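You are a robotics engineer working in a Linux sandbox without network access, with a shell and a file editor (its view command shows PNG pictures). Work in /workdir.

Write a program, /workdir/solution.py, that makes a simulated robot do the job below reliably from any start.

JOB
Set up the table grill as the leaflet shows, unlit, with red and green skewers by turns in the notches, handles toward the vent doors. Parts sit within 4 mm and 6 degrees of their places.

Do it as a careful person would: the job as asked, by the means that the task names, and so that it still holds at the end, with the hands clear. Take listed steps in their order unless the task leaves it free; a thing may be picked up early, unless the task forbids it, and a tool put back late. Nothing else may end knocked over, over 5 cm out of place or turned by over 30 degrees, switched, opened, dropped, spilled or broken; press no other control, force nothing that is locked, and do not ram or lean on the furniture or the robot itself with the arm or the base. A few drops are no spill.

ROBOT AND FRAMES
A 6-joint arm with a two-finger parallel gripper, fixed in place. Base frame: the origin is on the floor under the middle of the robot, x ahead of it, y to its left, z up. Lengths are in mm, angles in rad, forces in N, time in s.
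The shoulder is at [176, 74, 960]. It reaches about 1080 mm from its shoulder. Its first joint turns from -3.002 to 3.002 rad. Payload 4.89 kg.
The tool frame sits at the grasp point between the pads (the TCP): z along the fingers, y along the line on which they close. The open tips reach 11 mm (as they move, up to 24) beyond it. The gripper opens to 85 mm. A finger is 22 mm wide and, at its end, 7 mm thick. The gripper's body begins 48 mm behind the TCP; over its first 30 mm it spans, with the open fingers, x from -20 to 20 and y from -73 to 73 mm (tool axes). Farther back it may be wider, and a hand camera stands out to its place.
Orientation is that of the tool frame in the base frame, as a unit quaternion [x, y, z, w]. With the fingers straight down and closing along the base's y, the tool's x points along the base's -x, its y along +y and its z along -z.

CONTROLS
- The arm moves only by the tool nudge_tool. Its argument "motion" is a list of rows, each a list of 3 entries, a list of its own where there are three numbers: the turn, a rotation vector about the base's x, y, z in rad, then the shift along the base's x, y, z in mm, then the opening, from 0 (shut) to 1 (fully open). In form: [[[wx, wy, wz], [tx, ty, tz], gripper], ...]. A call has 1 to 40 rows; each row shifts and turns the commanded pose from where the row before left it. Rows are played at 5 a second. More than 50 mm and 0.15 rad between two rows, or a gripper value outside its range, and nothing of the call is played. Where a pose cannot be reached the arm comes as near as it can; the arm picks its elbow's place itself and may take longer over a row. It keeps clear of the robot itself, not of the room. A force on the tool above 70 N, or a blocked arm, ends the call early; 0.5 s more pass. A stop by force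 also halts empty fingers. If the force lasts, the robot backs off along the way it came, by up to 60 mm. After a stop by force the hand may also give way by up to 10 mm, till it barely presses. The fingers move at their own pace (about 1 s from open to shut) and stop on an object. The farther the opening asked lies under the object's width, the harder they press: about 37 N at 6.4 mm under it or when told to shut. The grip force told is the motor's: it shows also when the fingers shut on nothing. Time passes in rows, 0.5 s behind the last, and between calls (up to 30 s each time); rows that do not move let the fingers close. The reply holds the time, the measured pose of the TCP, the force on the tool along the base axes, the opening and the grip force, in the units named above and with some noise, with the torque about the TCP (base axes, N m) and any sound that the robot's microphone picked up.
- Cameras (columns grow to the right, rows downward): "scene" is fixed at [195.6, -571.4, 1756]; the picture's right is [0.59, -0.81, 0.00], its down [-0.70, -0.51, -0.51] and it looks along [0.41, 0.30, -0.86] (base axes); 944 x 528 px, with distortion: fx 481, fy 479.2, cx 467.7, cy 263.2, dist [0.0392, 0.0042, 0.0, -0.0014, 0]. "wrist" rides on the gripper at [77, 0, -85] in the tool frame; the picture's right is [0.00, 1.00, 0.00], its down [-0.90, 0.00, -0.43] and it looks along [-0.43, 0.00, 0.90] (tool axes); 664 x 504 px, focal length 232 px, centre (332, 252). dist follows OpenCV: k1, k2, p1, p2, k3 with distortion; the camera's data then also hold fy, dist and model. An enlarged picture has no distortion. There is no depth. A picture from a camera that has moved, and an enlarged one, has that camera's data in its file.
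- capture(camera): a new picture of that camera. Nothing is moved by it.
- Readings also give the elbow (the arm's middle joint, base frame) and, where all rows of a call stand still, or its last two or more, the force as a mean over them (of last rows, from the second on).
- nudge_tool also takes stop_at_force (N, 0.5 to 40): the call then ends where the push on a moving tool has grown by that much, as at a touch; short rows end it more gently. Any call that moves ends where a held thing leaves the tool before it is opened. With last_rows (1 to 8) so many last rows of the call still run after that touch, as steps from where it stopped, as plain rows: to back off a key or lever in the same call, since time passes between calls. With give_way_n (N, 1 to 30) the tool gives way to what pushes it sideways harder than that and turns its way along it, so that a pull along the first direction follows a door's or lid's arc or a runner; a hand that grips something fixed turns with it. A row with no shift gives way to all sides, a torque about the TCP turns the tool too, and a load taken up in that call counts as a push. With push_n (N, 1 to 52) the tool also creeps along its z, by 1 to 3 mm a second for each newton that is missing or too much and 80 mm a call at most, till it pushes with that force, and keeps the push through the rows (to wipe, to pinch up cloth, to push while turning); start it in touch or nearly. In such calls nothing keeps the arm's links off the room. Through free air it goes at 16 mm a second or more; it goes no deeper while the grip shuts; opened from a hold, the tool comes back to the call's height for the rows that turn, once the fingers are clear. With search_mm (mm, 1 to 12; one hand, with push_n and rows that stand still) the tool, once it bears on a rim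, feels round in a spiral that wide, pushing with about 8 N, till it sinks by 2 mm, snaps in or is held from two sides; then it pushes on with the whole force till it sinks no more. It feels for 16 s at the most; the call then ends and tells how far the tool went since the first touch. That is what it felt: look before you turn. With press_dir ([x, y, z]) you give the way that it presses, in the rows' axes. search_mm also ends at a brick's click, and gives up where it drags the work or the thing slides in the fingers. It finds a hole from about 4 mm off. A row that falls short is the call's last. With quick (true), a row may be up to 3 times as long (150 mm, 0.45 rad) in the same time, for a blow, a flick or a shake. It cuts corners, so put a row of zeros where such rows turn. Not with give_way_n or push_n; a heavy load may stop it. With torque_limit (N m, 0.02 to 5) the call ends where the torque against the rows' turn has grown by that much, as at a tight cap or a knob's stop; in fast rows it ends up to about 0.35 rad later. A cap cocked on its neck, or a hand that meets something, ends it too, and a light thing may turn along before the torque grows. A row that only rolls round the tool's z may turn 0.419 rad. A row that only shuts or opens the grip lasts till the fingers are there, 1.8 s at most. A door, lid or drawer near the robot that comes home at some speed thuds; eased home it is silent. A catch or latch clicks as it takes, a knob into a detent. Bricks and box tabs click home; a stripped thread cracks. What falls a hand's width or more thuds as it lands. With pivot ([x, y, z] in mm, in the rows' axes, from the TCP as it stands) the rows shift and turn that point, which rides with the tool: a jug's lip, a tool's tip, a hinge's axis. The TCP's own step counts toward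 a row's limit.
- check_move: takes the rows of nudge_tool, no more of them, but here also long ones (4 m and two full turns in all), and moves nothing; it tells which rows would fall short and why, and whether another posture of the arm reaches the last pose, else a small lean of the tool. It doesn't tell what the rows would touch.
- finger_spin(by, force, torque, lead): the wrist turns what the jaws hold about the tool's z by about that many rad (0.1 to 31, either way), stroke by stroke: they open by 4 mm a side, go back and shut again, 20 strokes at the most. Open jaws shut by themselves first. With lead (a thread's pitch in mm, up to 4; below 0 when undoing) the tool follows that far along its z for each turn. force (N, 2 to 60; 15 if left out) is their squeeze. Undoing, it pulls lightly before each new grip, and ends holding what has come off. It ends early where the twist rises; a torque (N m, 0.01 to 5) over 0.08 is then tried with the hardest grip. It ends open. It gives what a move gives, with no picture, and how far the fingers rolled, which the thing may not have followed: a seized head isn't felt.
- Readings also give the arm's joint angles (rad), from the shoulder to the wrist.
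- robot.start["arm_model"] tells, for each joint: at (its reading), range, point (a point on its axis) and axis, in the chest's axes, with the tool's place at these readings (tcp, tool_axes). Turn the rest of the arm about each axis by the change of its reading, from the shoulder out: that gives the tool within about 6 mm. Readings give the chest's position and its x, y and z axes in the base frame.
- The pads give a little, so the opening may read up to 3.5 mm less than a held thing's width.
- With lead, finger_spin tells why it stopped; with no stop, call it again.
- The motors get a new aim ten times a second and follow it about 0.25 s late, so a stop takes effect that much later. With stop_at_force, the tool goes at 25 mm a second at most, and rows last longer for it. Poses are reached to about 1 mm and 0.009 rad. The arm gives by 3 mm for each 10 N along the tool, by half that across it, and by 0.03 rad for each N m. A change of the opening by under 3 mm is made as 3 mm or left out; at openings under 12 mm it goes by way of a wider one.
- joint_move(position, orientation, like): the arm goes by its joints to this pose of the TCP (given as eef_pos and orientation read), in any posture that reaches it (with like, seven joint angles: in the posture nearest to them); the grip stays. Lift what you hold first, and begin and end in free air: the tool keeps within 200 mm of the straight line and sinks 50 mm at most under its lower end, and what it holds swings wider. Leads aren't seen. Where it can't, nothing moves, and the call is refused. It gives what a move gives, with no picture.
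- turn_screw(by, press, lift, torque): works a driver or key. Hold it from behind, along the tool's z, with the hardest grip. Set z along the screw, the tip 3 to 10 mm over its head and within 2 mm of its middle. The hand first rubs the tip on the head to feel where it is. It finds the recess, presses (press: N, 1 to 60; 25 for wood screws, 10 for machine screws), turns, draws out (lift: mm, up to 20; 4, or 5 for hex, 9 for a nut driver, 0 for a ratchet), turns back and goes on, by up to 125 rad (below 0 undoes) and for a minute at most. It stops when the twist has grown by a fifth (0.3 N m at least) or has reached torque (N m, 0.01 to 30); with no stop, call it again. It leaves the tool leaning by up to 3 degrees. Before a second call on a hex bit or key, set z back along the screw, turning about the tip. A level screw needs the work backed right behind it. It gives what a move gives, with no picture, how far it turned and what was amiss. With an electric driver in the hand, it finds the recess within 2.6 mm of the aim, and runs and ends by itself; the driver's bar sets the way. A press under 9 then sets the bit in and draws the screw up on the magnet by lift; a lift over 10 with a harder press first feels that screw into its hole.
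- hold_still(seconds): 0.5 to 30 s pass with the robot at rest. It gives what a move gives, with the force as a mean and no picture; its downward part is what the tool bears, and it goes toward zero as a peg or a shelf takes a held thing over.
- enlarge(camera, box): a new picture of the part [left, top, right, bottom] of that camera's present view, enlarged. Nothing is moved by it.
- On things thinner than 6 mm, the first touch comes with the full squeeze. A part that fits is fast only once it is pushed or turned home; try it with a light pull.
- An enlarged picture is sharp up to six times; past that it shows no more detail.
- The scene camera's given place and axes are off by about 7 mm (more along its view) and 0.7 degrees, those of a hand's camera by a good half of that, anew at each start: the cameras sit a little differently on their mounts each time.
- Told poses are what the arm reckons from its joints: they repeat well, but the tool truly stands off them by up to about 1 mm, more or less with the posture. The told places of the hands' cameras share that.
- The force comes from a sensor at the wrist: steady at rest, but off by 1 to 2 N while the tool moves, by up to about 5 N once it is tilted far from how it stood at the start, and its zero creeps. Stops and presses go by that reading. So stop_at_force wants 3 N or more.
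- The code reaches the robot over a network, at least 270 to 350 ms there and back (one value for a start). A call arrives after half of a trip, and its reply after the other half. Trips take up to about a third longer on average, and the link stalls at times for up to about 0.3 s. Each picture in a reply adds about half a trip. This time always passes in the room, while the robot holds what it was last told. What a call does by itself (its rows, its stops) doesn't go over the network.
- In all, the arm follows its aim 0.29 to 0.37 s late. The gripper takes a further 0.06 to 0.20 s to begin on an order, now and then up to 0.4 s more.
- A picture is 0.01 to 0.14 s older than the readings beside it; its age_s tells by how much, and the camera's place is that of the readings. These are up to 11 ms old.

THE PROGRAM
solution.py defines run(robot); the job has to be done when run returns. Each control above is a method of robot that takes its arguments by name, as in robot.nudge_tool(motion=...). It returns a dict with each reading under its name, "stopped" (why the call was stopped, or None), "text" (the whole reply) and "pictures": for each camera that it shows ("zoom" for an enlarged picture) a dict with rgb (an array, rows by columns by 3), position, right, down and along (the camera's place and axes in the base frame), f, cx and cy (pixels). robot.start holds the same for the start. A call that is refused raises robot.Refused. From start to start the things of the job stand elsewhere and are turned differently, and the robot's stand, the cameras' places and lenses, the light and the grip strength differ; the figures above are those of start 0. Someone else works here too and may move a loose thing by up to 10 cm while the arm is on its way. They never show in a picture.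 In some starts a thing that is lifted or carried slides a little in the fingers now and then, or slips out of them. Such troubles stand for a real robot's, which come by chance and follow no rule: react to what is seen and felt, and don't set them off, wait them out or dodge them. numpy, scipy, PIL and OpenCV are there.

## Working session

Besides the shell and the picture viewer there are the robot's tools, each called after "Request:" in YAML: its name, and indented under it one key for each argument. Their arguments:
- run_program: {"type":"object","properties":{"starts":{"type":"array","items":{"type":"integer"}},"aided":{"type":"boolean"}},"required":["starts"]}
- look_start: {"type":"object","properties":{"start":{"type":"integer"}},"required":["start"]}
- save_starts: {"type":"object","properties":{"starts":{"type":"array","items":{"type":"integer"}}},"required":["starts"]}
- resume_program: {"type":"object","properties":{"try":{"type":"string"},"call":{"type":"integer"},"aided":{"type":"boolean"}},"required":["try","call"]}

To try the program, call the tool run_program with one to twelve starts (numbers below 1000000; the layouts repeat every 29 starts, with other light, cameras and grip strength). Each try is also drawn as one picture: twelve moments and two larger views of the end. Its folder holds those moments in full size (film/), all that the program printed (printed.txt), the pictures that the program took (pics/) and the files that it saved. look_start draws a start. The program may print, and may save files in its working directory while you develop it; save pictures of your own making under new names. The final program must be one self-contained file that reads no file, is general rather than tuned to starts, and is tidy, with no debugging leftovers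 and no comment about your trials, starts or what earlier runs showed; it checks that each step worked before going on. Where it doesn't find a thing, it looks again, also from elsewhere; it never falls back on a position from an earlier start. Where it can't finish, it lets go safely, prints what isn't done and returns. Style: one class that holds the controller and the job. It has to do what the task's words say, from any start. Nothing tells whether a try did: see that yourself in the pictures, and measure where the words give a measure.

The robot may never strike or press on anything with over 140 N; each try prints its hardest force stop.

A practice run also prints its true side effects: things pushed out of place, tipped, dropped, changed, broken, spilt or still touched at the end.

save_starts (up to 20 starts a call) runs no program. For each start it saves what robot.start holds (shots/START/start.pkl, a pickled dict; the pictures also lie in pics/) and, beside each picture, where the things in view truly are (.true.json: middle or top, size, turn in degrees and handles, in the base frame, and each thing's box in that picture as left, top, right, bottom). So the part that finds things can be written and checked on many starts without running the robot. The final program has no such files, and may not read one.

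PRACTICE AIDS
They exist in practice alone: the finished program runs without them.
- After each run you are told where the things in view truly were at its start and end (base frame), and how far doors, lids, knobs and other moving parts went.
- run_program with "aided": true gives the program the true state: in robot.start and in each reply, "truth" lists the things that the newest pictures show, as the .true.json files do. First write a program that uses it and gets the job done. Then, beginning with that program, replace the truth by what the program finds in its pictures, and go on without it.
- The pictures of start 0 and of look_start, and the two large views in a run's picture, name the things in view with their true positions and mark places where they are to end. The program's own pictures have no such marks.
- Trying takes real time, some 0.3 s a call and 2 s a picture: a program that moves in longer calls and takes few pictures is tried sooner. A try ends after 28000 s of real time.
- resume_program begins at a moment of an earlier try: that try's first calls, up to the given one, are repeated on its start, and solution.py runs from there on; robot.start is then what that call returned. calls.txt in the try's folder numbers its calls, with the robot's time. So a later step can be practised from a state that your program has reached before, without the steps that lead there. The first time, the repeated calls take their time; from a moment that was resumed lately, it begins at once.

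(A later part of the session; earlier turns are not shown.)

View /workdir/tmp/m.png

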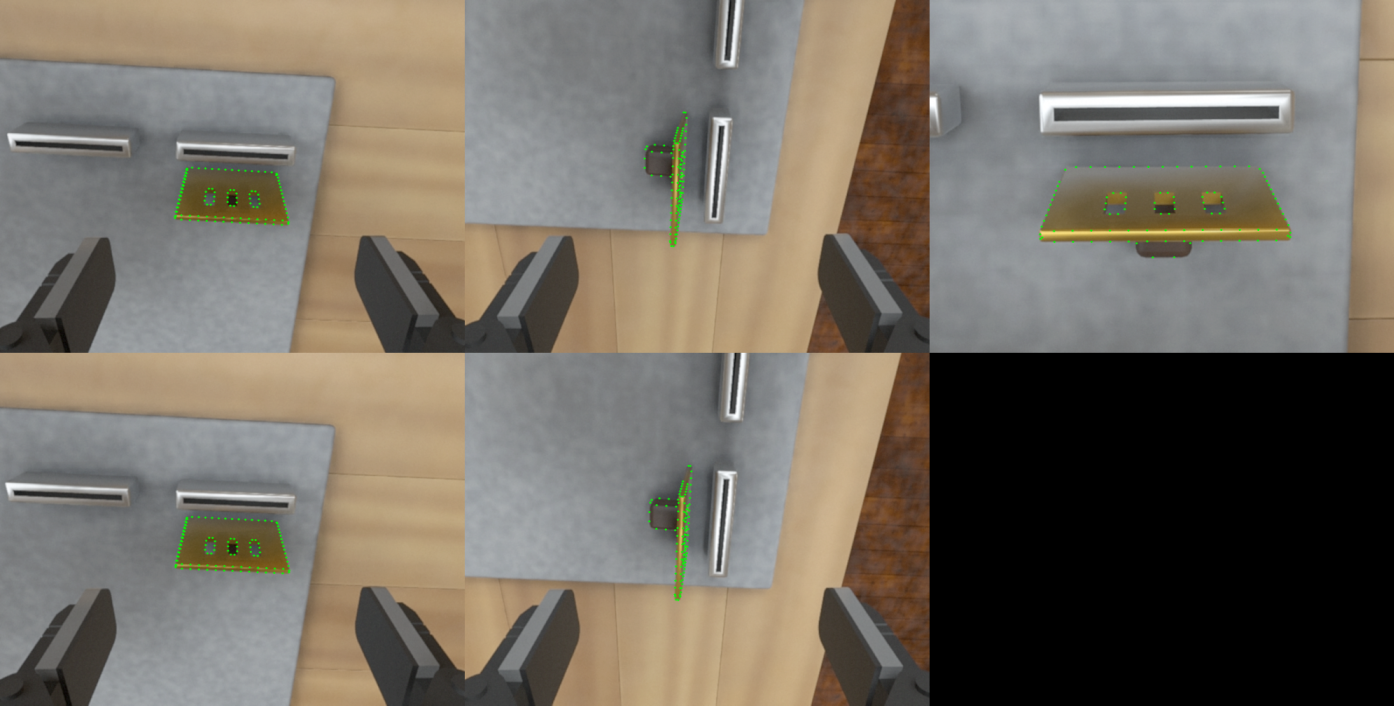

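```bash
cd /workdir; ls; wc -l src/*.py; cat build.sh; cat src/a_models.py
```

```text
__pycache__
build.sh
pics
resume.sh
resume2.sh
runs
shots
solution.py
src
src_old1
src_r018
src_r022
src_r025
src_r040
start0
tmp
  539 src/a_models.py
  322 src/b_vision.py
  831 src/c_job.py
   24 src/dev_base.py
 1716 total
#!/bin/bash
# build.sh [dev tail]: joins the sources into solution.py
cd /workdir; cat src/a_models.py src/b_vision.py src/c_job.py > solution.py
if [ -n "$1" ]; then cat src/dev_base.py "$1" >> solution.py; fi
python3 -m py_compile solution.py && wc -l solution.py
"""Sets up the table grill as its leaflet shows.

Every part has a wire model that is found in the hand camera's pictures and fitted to their edges.
Grasps and paths are checked against the fitted models, tight fits are felt home, and each part is
looked at again once it is let go. Lengths are in mm; poses are 4x4 matrices in the base frame.
"""
import functools
import itertools
from types import SimpleNamespace as Record

import cv2
import numpy as np
from numpy.linalg import inv, norm
from scipy.spatial import ConvexHull
from scipy.spatial.transform import Rotation

UP = np.array([0.0, 0.0, 1.0])
SIDES = (-1, 1)


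# ---------------------------------------------------------------- poses

def pose(axes=np.eye(3), place=(0, 0, 0)):
    result = np.eye(4)
    result[:3, :3], result[:3, 3] = axes, place
    return result


def shift(x=0.0, y=0.0, z=0.0):
    return pose(place=(x, y, z))


def twist(six):
    """The pose of a shift (mm) and a rotation vector (rad)."""
    return pose(cv2.Rodrigues(np.array(six[3:], float))[0], six[:3])


def turn(axis, degrees):
    return twist(np.r_[0, 0, 0, np.eye(3)["xyz".index(axis)] * np.radians(degrees)])


def carry(frame, points):
    return np.asarray(points, float) @ frame[:3, :3].T + frame[:3, 3]


def spin(a, b):
    """The rotation vector that turns pose a into pose b."""
    return Rotation.from_matrix(b[:3, :3] @ a[:3, :3].T).as_rotvec()


def apart(a, b):
    """Millimetres and degrees between two poses."""
    cosine = ((a[:3, :3] * b[:3, :3]).sum() - 1) / 2
    return norm(a[:3, 3] - b[:3, 3]), np.degrees(np.arccos(np.clip(cosine, -1, 1)))


def slant(direction):
    """Degrees between a unit vector and the vertical."""
    return np.degrees(np.arccos(np.clip(direction[2], -1, 1)))


def heading(direction):
    return np.degrees(np.arctan2(direction[1], direction[0]))


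def unit(vectors):
    return vectors / np.maximum(norm(vectors, axis=-1, keepdims=True), 1e-9)


DOWN = turn("y", 180)


# ---------------------------------------------------------------- convex bodies

def block(x0, x1, y0, y1, z0, z1):
    return np.array(list(itertools.product((x0, x1), (y0, y1), (z0, z1))), float)


def drum(radius, z0, z1, sides=16):
    angles = np.arange(sides) * 2 * np.pi / sides
    return np.array([(radius * np.cos(a), radius * np.sin(a), z) for z in (z0, z1) for a in angles])


def solid(bodies):
    """The faces of some convex bodies, each given by its corners."""
    faces = [np.unique(ConvexHull(body).equations.round(5) + 0.0, axis=0) for body in bodies]
    return Record(planes=np.vstack(faces), first=np.cumsum([0] + [len(f) for f in faces[:-1]]))


def skin(bodies, step):
    """Points on the surface of some convex bodies."""
    points = []
    for body in bodies:
        for a, b, c in body[ConvexHull(body).simplices]:
            count = int(max(norm(a - b), norm(b - c), norm(c - a)) / step) + 1
            i, j = np.triu_indices(count + 1)
            points.append(a + np.outer(i, b - a) / count + np.outer(count - j, c - a) / count)
    points = np.vstack(points)
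    keep = np.unique(np.round(points / (0.6 * step)), axis=0, return_index=True)[1]
    return np.vstack([points[keep], *bodies])


def depths(body, points):
    """How far each point is outside a solid (below 0: inside)."""
    heights = body.planes @ np.vstack([points.T, np.ones(len(points))])
    return np.min([rows.max(0) for rows in np.split(heights, body.first[1:])], axis=0)


def distance(a, b, into, most):
    """The least distance of model a, which stands at into in b's frame, from b, if it is under most."""
    reach = np.abs(into[:3, :3]) @ a.half + b.half + most
    if (np.abs(carry(into, a.middle) - b.middle) > reach).any():
        return most
    for one, other, frame in ((a, b, into), (b, a, inv(into))):
        points = carry(frame, one.skin)
        near = points[(np.abs(points - other.middle) < other.half + most).all(1)]
        if not len(near):
            break
        most = min(most, depths(other.solid, near).min())
    return most


def hides(body, points, eye, slack):
    """Which of the points a solid, shrunk by slack, hides from the eye."""
    heights = points @ body.planes[:, :3].T + body.planes[:, 3] + slack
    rates = body.planes[:, :3] @ eye + body.planes[:, 3] + slack - heights
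    times = -heights / np.where(np.abs(rates) < 1e-9, 1e-9, rates)
    enter = np.maximum.reduceat(np.where(rates <= -1e-9, times, 0), body.first, axis=1)
    leave = np.minimum.reduceat(np.where(rates > -1e-9, times, 1), body.first, axis=1)
    return (np.maximum(enter, 0) < np.minimum(leave, 1)).any(1)


# ---------------------------------------------------------------- wire models
# An edge point is a row: place, direction, and the radius of the rod whose outline it marks.

def line(a, b, step=5.0, radius=0.0):
    a, b = np.array(a, float), np.array(b, float)
    count = max(2, int(norm(b - a) / step))
    places = a + np.outer((np.arange(count) + 0.75) / (count + 0.5), b - a)
    return np.c_[places, np.tile(unit(b - a), (count, 1)), np.full(count, radius)]


def rod(a, b, radius, step=5.0):
    return np.vstack([line(a, b, step, side * radius) for side in SIDES])


def loop(corners, step=5.0):
    return np.vstack([line(a, b, step) for a, b in zip(corners, np.roll(corners, 1, axis=0))])


def oblong(x0, x1, y0, y1, z, step=5.0):
    return loop([(x0, y0, z), (x1, y0, z), (x1, y1, z), (x0, y1, z)], step)


def cage(x0, x1, y0, y1, z0, z1, step=5.0):
    posts = [line((x, y, z0), (x, y, z1), step) for x in (x0, x1) for y in (y0, y1)]
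    return np.vstack([oblong(x0, x1, y0, y1, z0, step), oblong(x0, x1, y0, y1, z1, step), *posts])


def hoop(frame, radius, count=32):
    a = np.arange(count) * 2 * np.pi / count
    outward, along = np.c_[np.cos(a), np.sin(a), 0 * a], np.c_[-np.sin(a), np.cos(a), 0 * a]
    return np.c_[carry(frame, radius * outward), along @ frame[:3, :3].T, 0 * a]


def patch(colour, xs, ys, zs):
    return [(colour, point) for point in itertools.product(xs, ys, zs)]


def model(edges, bodies, spots=(), rests=(np.eye(4),), twins=(np.eye(4),), span=360, axle=None, skin_step=5.0):
    """rests: the ways it lies on a top; twins: turns that leave it as it is; span: its distinct yaws;
    axle: the axis of a thing that looks much the same from all round."""
    corners = np.vstack(bodies)
    middle = (corners.min(0) + corners.max(0)) / 2
    return Record(edges=np.vstack(edges), bodies=bodies, solid=solid(bodies), skin=skin(bodies, skin_step),
                  corners=corners, middle=middle, half=corners.max(0) - middle,
                  radius=norm(corners - middle, axis=1).max(),
                  colours=[c for c, _ in spots], spots=np.array([p for _, p in spots], float).reshape(-1, 3),
                  rests=rests, twins=twins, span=span, axle=axle)


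def grounded(bodies, frame):
    """The pose in which some bodies, turned like this, rest on the origin."""
    corners = carry(frame, np.vstack(bodies))
    return shift(*-(corners.min(0) + corners.max(0))[:2] / 2, -corners[:, 2].min()) @ frame


HALF_TURN = (np.eye(4), turn("z", 180))
RIM = 110.0
MAT_THICKNESS = 8.0
NOTCHES = (-95, -57, -19, 19, 57, 95)


def grill_model():
    """Origin under the middle of the body, x along it, the vent doors toward -y."""
    edges = [hoop(shift(0, 107.4, 85.7), 27.9), hoop(shift(0, 107.4, 85.7), 24.0)]
    bodies = [block(-135, 135, -77, 77, 0, 28), carry(shift(0, 107.4), drum(22, 61, 65.7))]
    for k in range(12):
        bodies.append(carry(shift(0, 107.4) @ turn("z", 30 * k), block(24.2, 27.5, -7, 7, 78, 85.7)))
    for s in SIDES:
        edges += [line((-110, s * 53.9, RIM), (110, s * 53.9, RIM), 7),
                  line((s * 110.3, -40, RIM), (s * 110.3, 40, RIM), 5)]
        bodies += [block(-135, 135, s * 54, s * 77, 0, RIM), block(s * 124.4, s * 135, -77, 77, 0, RIM),
                   block(s * 110.3, s * 135, -40, 40, 0, RIM), block(s * 110.3, s * 135, -77, 77, 0, 100),
                   block(s * 60 - 32.7, s * 60 + 32.7, -86.4, -76, 22, 26)]
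        for z in (91.8, 81.9, 21.8):
            edges += [line((-118, s * 77.6, z), (118, s * 77.6, z), 12),
                      line((s * 135.7, -60, z), (s * 135.7, 60, z), 12)]
        for t in SIDES:
            lip, inner, outer = (s * 60 + t * x for x in (21.0, 29.0, 32.7))
            edges += [line((s * 119.9, t * 77.6, 25), (s * 119.9, t * 77.6, 80), 8),
                      line((s * 135.7, t * 62.2, 25), (s * 135.7, t * 62.2, 80), 8),
                      oblong(s * 110.3, s * 124.2, t * 40, t * 53, RIM, 4)[3:],
                      line((outer, -86.4, 61.7), (outer, -78, 61.7), 3),
                      line((inner, -82.6, 61.7), (inner, -78, 61.7), 3),
                      line((lip, -82.6, 61.7), (inner, -82.6, 61.7), 3),
                      line((outer, -86.4, 25), (outer, -86.4, 60), 7),
                      line((lip, -86.4, 30), (lip, -86.4, 60), 7)]
            bodies += [block(inner, outer, -86.4, -76, 22, 61.7), block(lip, outer, -86.4, -82.6, 22, 61.7)]
    return model(edges, bodies, skin_step=20)


def rim_model():
    """The grill as it looks from afar."""
    edges = [oblong(-134.6, 134.6, -76.8, 76.8, 108, 10), oblong(-110.3, 110.3, -54, 54, RIM, 10),
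             hoop(shift(0, 107.4, 85.7), 27.9, 16)]
    spots = patch("cream", range(-120, 121, 40), (-66, 66), [RIM]) + patch("cream", (-123, 123), (-25, 25), [RIM])
    return model(edges, [block(-134, 134, -76, 76, 0, 107)], spots + patch("dark", (-8, 8), (107, 118), [66]),
                 skin_step=40)


def pan_model():
    bodies = [block(-109, 109, -52, 52, 0, 2), block(-20, 20, -6, 6, 2, 20)]
    for s in SIDES:
        bodies += [block(-109, 109, s * 50.5, s * 52, 0, 22), block(s * 107.5, s * 109, -52, 52, 0, 22)]
    edges = [oblong(-108.3, 108.3, -51.5, 51.5, 21.8), oblong(-19.6, 19.6, -5.6, 5.6, 19.7, 6)]
    return model(edges, bodies, twins=HALF_TURN, span=180, skin_step=7)


def grate_model():
    edges = [oblong(-5.7, 5.7, -19.8, 19.8, 22.5, 7)]
    for s, (z, step) in itertools.product(SIDES, ((4.7, 9), (0, 14))):
        edges += [line((s * 108.8, -51, z), (s * 108.8, 51, z), step),
                  line((-108, s * 51.8, z), (108, s * 51.8, z), 2 * step)]
    for k, s, t in itertools.product(range(-6, 7), SIDES, SIDES):
        edges.append(line((k * 14.57 + s * 3.1, t * 6, 4.7), (k * 14.57 + s * 3.1, t * 42, 4.7), 18))
    edges.append([(14.57 * (k + 0.5), y, 4.7, 1, 0, 0, 0) for y in (-44, -4, 4, 44) for k in range(-7, 7)])
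    spots = patch("dark", range(-90, 91, 45), (-48, 0, 48), [5]) + patch("dark", (-105, 105), (-25, 25), [5])
    return model(edges, [block(-109, 109, -52, 52, 0, 5), block(-6, 6, -20, 20, 5, 23)], spots,
                 twins=HALF_TURN, span=180, skin_step=7)


def log_model():
    body = drum(15.5, -40, 40, 6)[:, [2, 0, 1]]
    edges = [loop(body[:6]), loop(body[6:])] + [line(a, b) for a, b in zip(body[:6], body[6:])]
    spots = patch("dark", (-33, -11, 11, 33), (-11, 11), [7.8]) + patch("dark", (-33, 0, 33), [0], [13.4])
    twins = [half @ turn("x", 60 * k) for half in HALF_TURN for k in range(6)]
    return model(edges, [body], spots, [shift(z=13.4)], twins, 180, axle=0)


DOOR = [block(-28, 28, -1.5, 1.5, 0, 54), block(-8, 8, -21.5, -1.5, 39.7, 52)]
ON_KNOB, ON_BACK = (grounded(DOOR, turn("x", degrees)) for degrees in (62, -90))


def door_model():
    """Origin in the middle of the plate's lower edge, the knob toward -y."""
    edges = [cage(-27.9, 27.9, -1.3, 1.3, 0.1, 53.8, 4), cage(-7.4, 7.4, -21, -1.5, 40, 51.8, 5)]
    for x, y in itertools.product((-12, 0, 12), (-1.5, 1.5)):
        edges.append(loop([(x - 2.4, y, 11), (x + 2.4, y, 11), (x + 2.4, y, 27.8), (x - 2.4, y, 27.8)], 5))
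    spots = patch("brass", (-21, 21), (-1.5, 1.5), (6, 20, 34, 48)) + patch("brass", (-8, 8), [1.5], (35, 47))
    spots += patch("knob", (-4, 4), [-21.5], (43, 49)) + patch("knob", (-4, 4), (-9, -17), [52])
    leaning = [turn("x", degrees) for degrees in (52, 73, 90, 103, 174, -68)]
    leaning += [turn("y", side * degrees) @ turn("x", 90) for side in SIDES for degrees in (30, 48)]
    return model(edges, DOOR, spots, [ON_KNOB, ON_BACK, np.eye(4), *(grounded(DOOR, lean) for lean in leaning)],
                 skin_step=4)


def rail_model():
    ends = [-124] + [x + s * 6.7 for x in NOTCHES for s in SIDES] + [124]
    edges = [oblong(a, b, -6, 6, 22, 4) for a, b in zip(ends[::2], ends[1::2])]
    edges += [oblong(-124, 124, -6, 6, 0, 16)] + [line((x, y, 0), (x, y, 22)) for x in (-124, 124) for y in (-6, 6)]
    edges += [line((x, y, 13), (x + s * 6.7, y, 22)) for x in NOTCHES for s in SIDES for y in (-6, 6)]
    bodies = [block(-124, 124, -6, 6, 0, 13)] + [block(a, b, -6, 6, 0, 22) for a, b in zip(ends[::2], ends[1::2])]
    rests = [grounded(bodies, turn("x", degrees)) for degrees in (0, 90, 180, -90)]
    return model(edges, bodies, rests=rests, twins=HALF_TURN, span=180)


def notch_model():
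    """What tells a rail's top from its underside."""
    edges = [line((x + s * 6.7, -5, 22), (x + s * 6.7, 5, 22), 2) for x in NOTCHES for s in SIDES]
    return model(edges, [block(-124, 124, -6, 6, 0, 22)], skin_step=200)


def pot_model():
    edges = [hoop(shift(z=52), 20.2), hoop(shift(z=51.5), 22.4, 16), hoop(shift(z=2.5), 22.1, 24),
             rod((0, 0, 4), (0, 0, 50), 22.5, 4)]
    spots = [("brown", p) for p in drum(21.3, 52, 52, 8)[:8]] + [("brown", p) for p in drum(22.5, 22, 40, 8)]
    return model(edges, [drum(22.8, 0, 52)], spots, [np.eye(4), shift(0, 6, -2) @ turn("x", 16)],
                 [turn("z", a) for a in range(0, 360, 15)], axle=2)


def skewer_model(colour):
    """Origin in the middle of the food, the tip toward +y."""
    edges = [oblong(-4.35, 4.35, -113.6, -81.3, 0.7, 3), rod((0, -80, 0), (0, -33, 0), 1.4),
             rod((0, 34, 0), (0, 60, 0), 0.7)]
    bodies = [block(-4.35, 4.35, -113.6, -81.3, -1.2, 1.2), block(-0.7, 0.7, -82, 71, -0.7, 0.7)]
    spots = patch("wood", [0], (-108, -98, -88), [1.2])
    for y, tint in ((-21.6, colour), (0, "red"), (21.6, colour)):
        if tint == "red":
            edges.append(cage(-10.2, 10.2, y - 10.2, y + 10.2, -9.3, 9.3))
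            bodies.append(block(-10.3, 10.3, y - 10.3, y + 10.3, -9.6, 9.6))
        else:
            edges += [hoop(shift(x, y) @ turn("y", 90), 9.6, 12) for x in (-10.7, 10.7)]
            edges.append(rod((-10, y, 0), (10, y, 0), 9.8))
            bodies.append(carry(shift(y=y) @ turn("y", 90), drum(9.8, -10.8, 10.8, 8)))
        spots += patch(tint, (-5, 5), (y - 4, y + 4), [9.6]) + patch(tint, [-9.9], (y - 3, y + 3), [4])
    leaning = [grounded(bodies, turn("x", side * degrees)) for side in SIDES for degrees in (33, 50)]
    rests = [shift(z=10), shift(z=10.4) @ turn("y", 90), *leaning]
    return model(edges, bodies, spots, rests, (np.eye(4), turn("y", 180)), axle=1)


def mat_model():
    """The heat board with its two slotted stands for the doors."""
    edges, bodies = [oblong(-440, 440, -165, 165, -1, 30)], [block(-440, 440, -165, 165, -MAT_THICKNESS, 0)]
    for x in (-385, -295):
        edges.append(oblong(x - 32.5, x + 32.5, -131.2, -120.8, 22, 8))
        bodies += [block(x - 33, x + 33, -126 + s * 2, -126 + s * 5.5, 0, 22) for s in SIDES]
    spots = patch("grey", range(-425, 426, 85), (-155, 155), [0]) + patch("wood", (-455, 455), (-100, 0, 100), [-8])
    shape = model(edges, bodies, spots, skin_step=200)
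    shape.skin = skin(bodies[1:], 6)
    return shape


def leaflet_model():
    """Origin in the middle of the sheet's lower edge."""
    sheet = turn("x", -38)
    corners = carry(sheet, [(-210, 0, 297), (-210, 0, 0), (210, 0, 0), (210, 0, 297)])
    edges = [line(corners[1], corners[2], 10)] + [line(carry(sheet, (x, 0, 0)), carry(sheet, (x, 0, 70)))
                                                  for x in (-210, 210)]
    spots = [("white", p) for p in carry(sheet, [(x, 0, 16) for x in range(-190, 191, 38)])]
    spots += patch("wood", range(-190, 191, 76), [-12], [0])
    return model(edges, [np.vstack([corners, [(-210, 200, 0), (210, 200, 0)]])], spots,
                 [shift(z=-MAT_THICKNESS)], skin_step=200)


MODELS = {"grill": grill_model(), "rim": rim_model(), "mat": mat_model(), "leaflet": leaflet_model(),
          "fire grate": grate_model(), "ash pan": pan_model(), "rail": rail_model(), "notches": notch_model(),
          "green skewer": skewer_model("green"), "red skewer": skewer_model("red"),
          "log": log_model(), "vent door": door_model(), "glaze pot": pot_model()}


def alike(kind, other):
    """Whether two kinds differ in their colour at the most."""
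    return kind.split()[-1] == other.split()[-1]


# ---------------------------------------------------------------- the hand

FULL_OPENING = 85.0
CAMERA = shift(77, 0, -85) @ turn("y", -25.5) @ turn("z", 90)


def tip_reach(width):
    """How far the finger tips stand beyond the TCP at this opening."""
    return np.sqrt(57.5 ** 2 - (width / 2 - 5.5) ** 2) - 33.0


def link(a, b, radius, half_depth):
    """A finger link between two pivots (y, z) of the tool frame."""
    ends = drum(radius, -half_depth, half_depth, 8)[:, [2, 0, 1]]
    return np.vstack([ends + (0, *a), ends + (0, *b)])


@functools.lru_cache(maxsize=None)
def hand_model(width):
    y, tip = width / 2, tip_reach(width)
    swing = 0.8 * (1 - width / FULL_OPENING)
    knuckle = (30.6 + 31.7 * np.cos(swing - 0.12), -83.5 + 31.7 * np.sin(swing - 0.12))
    elbow, root = (y + 24.3, tip - 50.5), (y + 7.5, tip - 44.5)
    finger = [np.vstack([block(-11, 11, y, y + 6.7, tip - 37.5, tip - 3), block(-8, 8, y, y + 6.7, tip - 3, tip)]),
              np.vstack([block(-7.5, 7.5, y, y + 11.5, tip - 6, tip - 7),
                         block(-7.5, 7.5, y, y + 13.5, tip - 12, tip - 43)]),
              link(root, elbow, 6.3, 13.5), link(elbow, knuckle, 6.3, 13.5), link(root, (13.2, -77.5), 6.5, 19.5)]
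    fingers = [body * (1, s, 1) for body in finger for s in SIDES]
    palm = [np.vstack([block(-19, 19, -22, 22, -48, -49), block(-19, 19, -42, 42, -75, -100)]),
            drum(39, -200, -100), block(-56, -33, -22, 22, -122, -82), block(38, 76, -6, 6, -126, -100),
            carry(CAMERA, block(-16, 16, -16, 16, -29, 1))]
    points = np.vstack([skin(fingers[:4], 4), skin(fingers[4:], 7), skin(palm, 12)])
    middle = (points.min(0) + points.max(0)) / 2
    return Record(bodies=fingers + palm[:1], cover=solid(fingers + palm[:1]), solid=solid(fingers + palm),
                  skin=points, corners=np.vstack(fingers + palm), middle=middle, half=points.max(0) - middle)


# ---------------------------------------------------------------- the arm

UPPER_ARM, FOREARM, SIDESTEP, WRIST_LINK, HAND_LENGTH, WRIST_RADIUS = 425.0, 392.0, 134.0, 100.0, 242.0, 62.0


def posture(tool, shoulder):
    """The arm's pan, bend and roll and the wrist joints' places at a pose; None if it is out of reach."""
    x, y, z = tool[:3, :3].T
    wrist = tool[:3, 3] - HAND_LENGTH * z - shoulder
    radius = np.hypot(*wrist[:2])
    if radius < 2 * SIDESTEP:
        return None
    pan = np.arctan2(wrist[1], wrist[0]) - np.arcsin(SIDESTEP / radius)
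    ahead, aside = np.array([np.cos(pan), np.sin(pan), 0]), np.array([-np.sin(pan), np.cos(pan), 0])
    axis = ahead * z[2] - UP * (ahead @ z)
    axis /= max(np.sqrt(axis @ axis), 1e-9)
    joint = wrist + WRIST_LINK * axis
    cosine = ((joint @ ahead) ** 2 + joint[2] ** 2 - UPPER_ARM ** 2 - FOREARM ** 2) / (2 * UPPER_ARM * FOREARM)
    bend, roll = np.arccos(min(max(cosine, -1), 1)), np.arctan2(-axis @ y, axis @ x)
    if not 0.28 < bend < 2.68 or max(abs(roll), abs(pan)) > 2.88 or abs(aside @ z) > 0.85:
        return None
    return Record(pan=pan, bend=bend, roll=roll, joints=shoulder + np.array([wrist, joint, joint - SIDESTEP * aside]))


def crossings(start, goal):
    """Ways between two poses on which a level thing stays level, the shorter turn first."""
    _, _, z, w = Rotation.from_matrix(goal[:3, :3] @ start[:3, :3].T).as_quat()
    yaw = (np.degrees(2 * np.arctan2(z, w)) + 180) % 360 - 180
    tilt, step = spin(start, turn("z", -yaw) @ goal), goal[:3, 3] - start[:3, 3]
    for timing, degrees in itertools.product((1, 3, 1 / 3), (yaw, yaw - np.copysign(360, yaw))):
        count = int(max(norm(step) / 40, (abs(degrees) + np.degrees(norm(tilt))) / 7.5) * max(timing, 1 / timing)) + 2
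        shares = [(t ** max(1, 1 / timing), t ** max(1, timing)) for t in np.linspace(0, 1, count)]
        yield [pose((turn("z", degrees * turned) @ twist(np.r_[0, 0, 0, tilt * turned]) @ start)[:3, :3],
                    start[:3, 3] + moved * step) for moved, turned in shares]


def raised(frame, height):
    return shift(z=height) @ frame


# ---------------------------------------------------------------- grips and seats

def pinches(width, centres, yaws=(0, 180), leans=(0,), reaches=(5,), rolls=(0,), best_lean=0, cost=0.0, gentle=False,
            feel=0.0, axes=np.eye(4)):
    """Tool poses in a part's frame, the tips so far past a centre, and up to feel deeper if nothing is in the way.
    A rolled grip turns the part as it shuts."""
    grips = []
    for (rank, centre), yaw, lean, reach, roll in itertools.product(enumerate(centres), yaws, leans, reaches, rolls):
        frame = axes @ shift(*centre) @ turn("z", yaw) @ turn("y", lean)
        hand = DOWN @ shift(z=reach - tip_reach(width))
        price = cost + 0.3 * rank + 0.03 * abs(lean - best_lean) + 0.15 * (reaches[0] - reach) + 0.1 * abs(roll)
        grips.append(Record(taken=frame @ turn("x", roll) @ hand, held=frame @ hand, width=width, gentle=gentle,
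                            feel=feel, cost=price))
    return grips


def knob_grips(leans):
    return [grip for s in SIDES for grip in pinches(16, [(0, -15.5, 46)], [s * 90], [-s * lean for lean in leans],
                                                    (6, 4, 2), best_lean=-s * 32)]


def edge_grips(width, axes):
    """Grips across a door's plate, from its back."""
    manners = (((8, 5.5), {}), ((3,), {"cost": 1.5, "feel": 3}))
    return [grip for s, (reaches, extras) in itertools.product(SIDES, manners)
            for grip in pinches(width, [(0, 0, z) for z in (42, 32, 37, 47, 24, 14)], [s * 90],
                                [s * lean for lean in (15, 25, 35, 45, 60, 75, 90, 110)], reaches, best_lean=s * 30,
                                axes=axes, **extras)]


LEANS = (0, -10, 10, -20, 20, -30, 30, -40, 40)
ROLLS = (0, -8, 8, -14, 14, -20, 20)
SKEWER_GRIPS = pinches(9, [(0, -95, 0), (0, -102, 0)], (90, -90), (*LEANS, -50, 50), (5, 3.5), gentle=True)
GRIPS = {
    "ash pan": (pinches(12, [(0, 0, 12)], (0, 180), LEANS, (6.5, 4.5, 2.5))
                + pinches(40, [(0, 0, 12)], (90, -90), LEANS, (6.5, 4.5, 2.5), cost=1.0)),
    "fire grate": (pinches(12, [(0, 0, 15)], (90, -90), LEANS, (6.5, 4.5, 2.5))
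                   + pinches(40, [(0, 0, 15)], (0, 180), LEANS, (6.5, 4.5, 2.5), cost=1.0)),
    "log": (pinches(31, [(0, 0, 0), (-12, 0, 0), (12, 0, 0)], (0, 180), LEANS[:7], (8.5,))
            + pinches(80, [(0, 0, 0)], (90, -90), LEANS, cost=2.0)),
    "vent door": knob_grips((12, 20, 28, 35, 42, 50, 58)),
    "rail": pinches(12, [(x, 0, 16) for x in (0, -38, 38)], (0, 180), LEANS[:5], (4.5, 2.5), ROLLS),
    "glaze pot": pinches(46, [(0, 0, 40)], range(0, 360, 30), LEANS[:5], (14, 8)),
    "red skewer": SKEWER_GRIPS, "green skewer": SKEWER_GRIPS}
UPTURNED_RAIL_GRIPS = pinches(12, [(x, 0, -6) for x in (0, -38, 38)], (0, 180), LEANS[:5], (4.5, 2.5), ROLLS,
                              axes=turn("x", 180))
TOPPLED_RAIL_GRIPS = [grip for s in SIDES for grip in pinches(
    22, [(x, -11 * s, 0) for x in (-38, 38)], (0, 180), LEANS[:5], (2.5, 1, -0.5), ROLLS, axes=turn("x", -90 * s))]
TOPPLED_SKEWER_GRIPS = [grip for s in SIDES for grip in pinches(
    19, [(0, 0, 0)], (90, -90), LEANS[:5], (-4,), gentle=True, axes=turn("y", 90 * s))]
SQUARE_KNOB_GRIPS = knob_grips((75, 90))
QUARTERS = [shift(z=27) @ turn("y", degrees) @ shift(z=-27) for degrees in (0, 90, 180, 270)]
EDGE_GRIPS = [edge_grips(width, axes) for width, axes in zip((56, 54, 56, 54), QUARTERS)]
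LOG_NIPS = [grip for roll in (0, -7, 7, -14, 14, -21, 21) for width, above in ((24, 6), (21, 9)) for grip in pinches(
    width, [(0, 0, 0)], reaches=(-above,), cost=0.05 * abs(roll) + 0.2 * above, axes=turn("x", roll))]


PUSHER = 4


def sweeps(skewer):
    """Paths of the narrow fingers that swing a skewer round by its handle or its tip, each with its pose after it."""
    axis = skewer.frame[:3, 1]
    flat = shift(*skewer.frame[:3, 3]) @ turn("z", heading(axis) - 90) @ turn("x", 90 - slant(axis))
    levers = [(-97, 0, 15)] + [(60, pivot, 11) for pivot in (0, 16, 32)]
    for (lever, pivot, touch), side, degrees, yaw, lean in itertools.product(
            levers, SIDES, (25, 35, 45), (0, 180), LEANS[:5]):
        poses = [flat @ shift(y=pivot) @ turn("z", angle) @ shift(y=-pivot)
                 for angle in np.linspace(0, -np.sign(lever) * side * degrees, 6)]
        fingers = turn("z", yaw) @ turn("y", lean) @ DOWN @ shift(z=-tip_reach(PUSHER))
        gaps = np.linspace(20, touch, 6)
        path = [frame @ shift(-side * gap, lever, -5.5) @ fingers for frame, gap in zip(poses, gaps)]
        yield Record(path=path, landed=poses[-1], cost=0.02 * (abs(lean) + degrees + pivot) + 3 * (lever > 0))


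def pushes(thing, ground):
    """Straight paths of the narrow fingers that push a thing along a top, each with its pose after it."""
    shape = thing.shape
    x, y, _ = carry(thing.frame, shape.middle)
    floor = carry(thing.frame, shape.corners)[:, 2].min()
    for z, course, yaw in itertools.product({floor, max(floor, ground)}, range(0, 360, 20), (0, 90, 180, 270)):
        way = turn("z", course)[:3, 0]
        tools = [shift(*(x, y, z + 4) - back * way) @ turn("z", course + yaw) @ DOWN @ shift(z=-tip_reach(PUSHER))
                 for back in np.arange(shape.radius + 24, 0, -3)]
        free = list(itertools.takewhile(
            lambda tool: distance(hand_model(PUSHER), shape, inv(thing.frame) @ tool, 5) > 4, tools))
        for length in (16, 26) if 0 < len(free) < len(tools) else ():
            path = [shift(*a * way) @ free[-1] for a in np.linspace(0, length + 5, 6)]
            yield Record(path=path, landed=shift(*length * way) @ thing.frame, cost=0.02 * length + (yaw % 180 == 0))


def stage(kind, seat, mouth, tight=False, standoff=0.0, lifts=(0,), margins=(5, 3, 2)):
    """A part's seat in the grill. Its fit begins so far above it, it comes down at a standoff in y,
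    and it may be let go at one of the lifts, the fingers opening by one of the margins."""
    return Record(kind=kind, seat=seat, mouth=mouth, tight=tight, standoff=standoff, lifts=lifts, margins=margins)


BASE = [stage("ash pan", shift(z=28), 82, True, lifts=(0, 2.5, 5)),
        stage("fire grate", shift(z=50), 60, True, lifts=(0, 2.5, 5))]
FUEL = [stage("log", shift(x, y, 68.5), 55, lifts=(11,), margins=(0.6,))
        for y in (20.3, -20.3) for x in (-58, 58)]
TRIM = [*[stage("vent door", shift(x, -80.2, 25.5) @ turn("x", 1), 36.5, True, -10) for x in (-60, 60)],
        *[stage("rail", shift(0, y, 100), 10, True) for y in (46.5, -46.5)],
        stage("glaze pot", shift(0, 107.4, 65.7), 20, True, 6),
        *[stage(("red skewer", "green skewer")[k % 2], shift(x, 0, 116), 13) for k, x in enumerate(NOTCHES)]]
STEPS = BASE + FUEL + TRIM
```

```bash
cd /workdir; cat tmp/t55.py; cat tmp/chk.py; cat tmp/endv.py; diff -r src src_r040
```

```text
exec(open("t26.py").read().rsplit("if __name__",1)[0])
j=restore(42,977,54); P=pics(42,977)
def G(T): return six(inv(j.grill)@T).round(1).tolist()
th=[t for t in j.things if t.kind=='vent door' and not t.step][0]; sh=th.shape
true=j.grill@shift(-383.7,-123.3,54)@turn('x',176)
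ims=[]
for ns in ((350,353,356,359,362),(366,369,372),(375,378),(382,),(385,388)):
    V=[make_view(P[n],j.mount,85) for n in ns]
    f=j.fits(th,V,[true],(4,4,4,8,8,6))[0]; g=j.fits(th,V,[th.frame],(4,4,4,8,8,6))[0]
    print(ns,'true',round(f.score,2),G(f.frame),'mirror',round(g.score,2))
    if len(ns)<3: ims+=[overlay(v,[(sh,f.frame)]) for v in V]
    ch=make_chart(V,j.grill,(-494,-274,-233,-13),2.0)
    if len(ns)>1: print('   ',[(round(float(q.score),2),round(slant(q.frame[:3,2])),round(heading((inv(j.grill)@q.frame)[:3,0])),carry(inv(j.grill)@q.frame,sh.middle).round().tolist()) for q in sweep(sh,ch,1,(0,-8),10)])
ims.append(ims[0]*0); cv2.imwrite('m.png',cv2.resize(np.vstack([np.hstack(ims[:3]),np.hstack(ims[3:6])]),None,fx=.7,fy=.7,interpolation=cv2.INTER_AREA))
"""chk.py: reads lines 'start | gx gy yaw | kind x y z yaw ; ...' and prints the errors against the seats"""
import sys,numpy as np
exec(open('/workdir/src/a_models.py').read())
K={'pan':'ash pan','grate':'fire grate','pot':'glaze pot','log':'log','door':'vent door','rail':'rail','red':'red skewer','green':'green skewer'}
for l in sys.stdin:
    if not l.strip(): continue
    s,g,ps=l.split('|'); gx,gy,yaw=map(float,g.split()); P=[]
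    for p in ps.split(';'):
        w=p.split(); k=K[w[0]]; n=4 if w[0] not in('log','pot') else 3; v=list(map(float,w[1:]))
        P+=[(k,np.array(v[i:i+3]),v[i+3] if n==4 else yaw) for i in range(0,len(v),n)]
    G=shift(gx,gy,748)@turn('z',yaw)@shift(0,-25,0); out=[]; used=set()
    for k,c,y in P:
        best=None
        for i,st in enumerate(STEPS):
            if st.kind!=k: continue
            want=carry(st.seat,MODELS[k].middle)
            if k=='log': want[1]=np.sign(want[1])*20
            d=norm(carry(inv(G),c)-want)
            if best is None or d<best[0]: best=(d,i)
        per=180 if k in('ash pan','fire grate','rail') else 360
        a=(y-yaw+per/2)%per-per/2; used.add(best[1]); out.append((k[:4],round(best[0],1),round(a)))
    print(s,'n',len(used),'max mm',max(o[1] for o in out),'max deg',max(abs(o[2]) for o in out),[o for o in out if o[1]>2.4 or abs(o[2])>2])
import sys,glob,cv2,numpy as np
rows=[]
for d in sys.argv[1:]:
    fs=sorted(glob.glob(f'/workdir/runs/{d}/pics/*.png'),key=lambda f:int(f.split('/')[-1].split('_')[0]))
    im=cv2.imread(fs[-2]); im=cv2.resize(im,(498,378),interpolation=cv2.INTER_AREA); cv2.putText(im,d[4:],(5,20),0,.7,(0,255,255),2); rows.append(im)
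while len(rows)%3: rows.append(rows[0]*0)
cv2.imwrite('/workdir/tmp/m.png',np.vstack([np.hstack(rows[i:i+3]) for i in range(0,len(rows),3)]))
diff -r src/a_models.py src_r040/a_models.py
272c272
<     leaning = [turn("x", degrees) for degrees in (52, 73, 90, 103, 174, -68)]
---
>     leaning = [turn("x", degrees) for degrees in (52, 73, 90, 103, -68)]
diff -r src/c_job.py src_r040/c_job.py
6d5
< SAFE_LINE = -70.0
582,593d580
<         self.draw_in()
< 
<     def draw_in(self):
<         """Brings the held thing away from the table's front edge, at the least height at which the way is clear."""
<         held = self.held
<         _, y, z = carry(inv(self.grill) @ self.tool @ held.frame, held.thing.shape.middle)
<         for height in range(0, 50, 8) if y < SAFE_LINE - 10 and z < SKIM else ():
<             path = [shift(*step * self.grill[:3, 1]) @ raised(self.tool, height)
<                     for step in np.linspace(0, SAFE_LINE - y, 9)]
<             if all(min(self.room(tool, held.grip.width, self.things),
<                        self.gap(held.thing.shape, tool @ held.frame, self.things)) > 7 for tool in path):
<                 return self.move(path[0], path[-1], pace=20)
```

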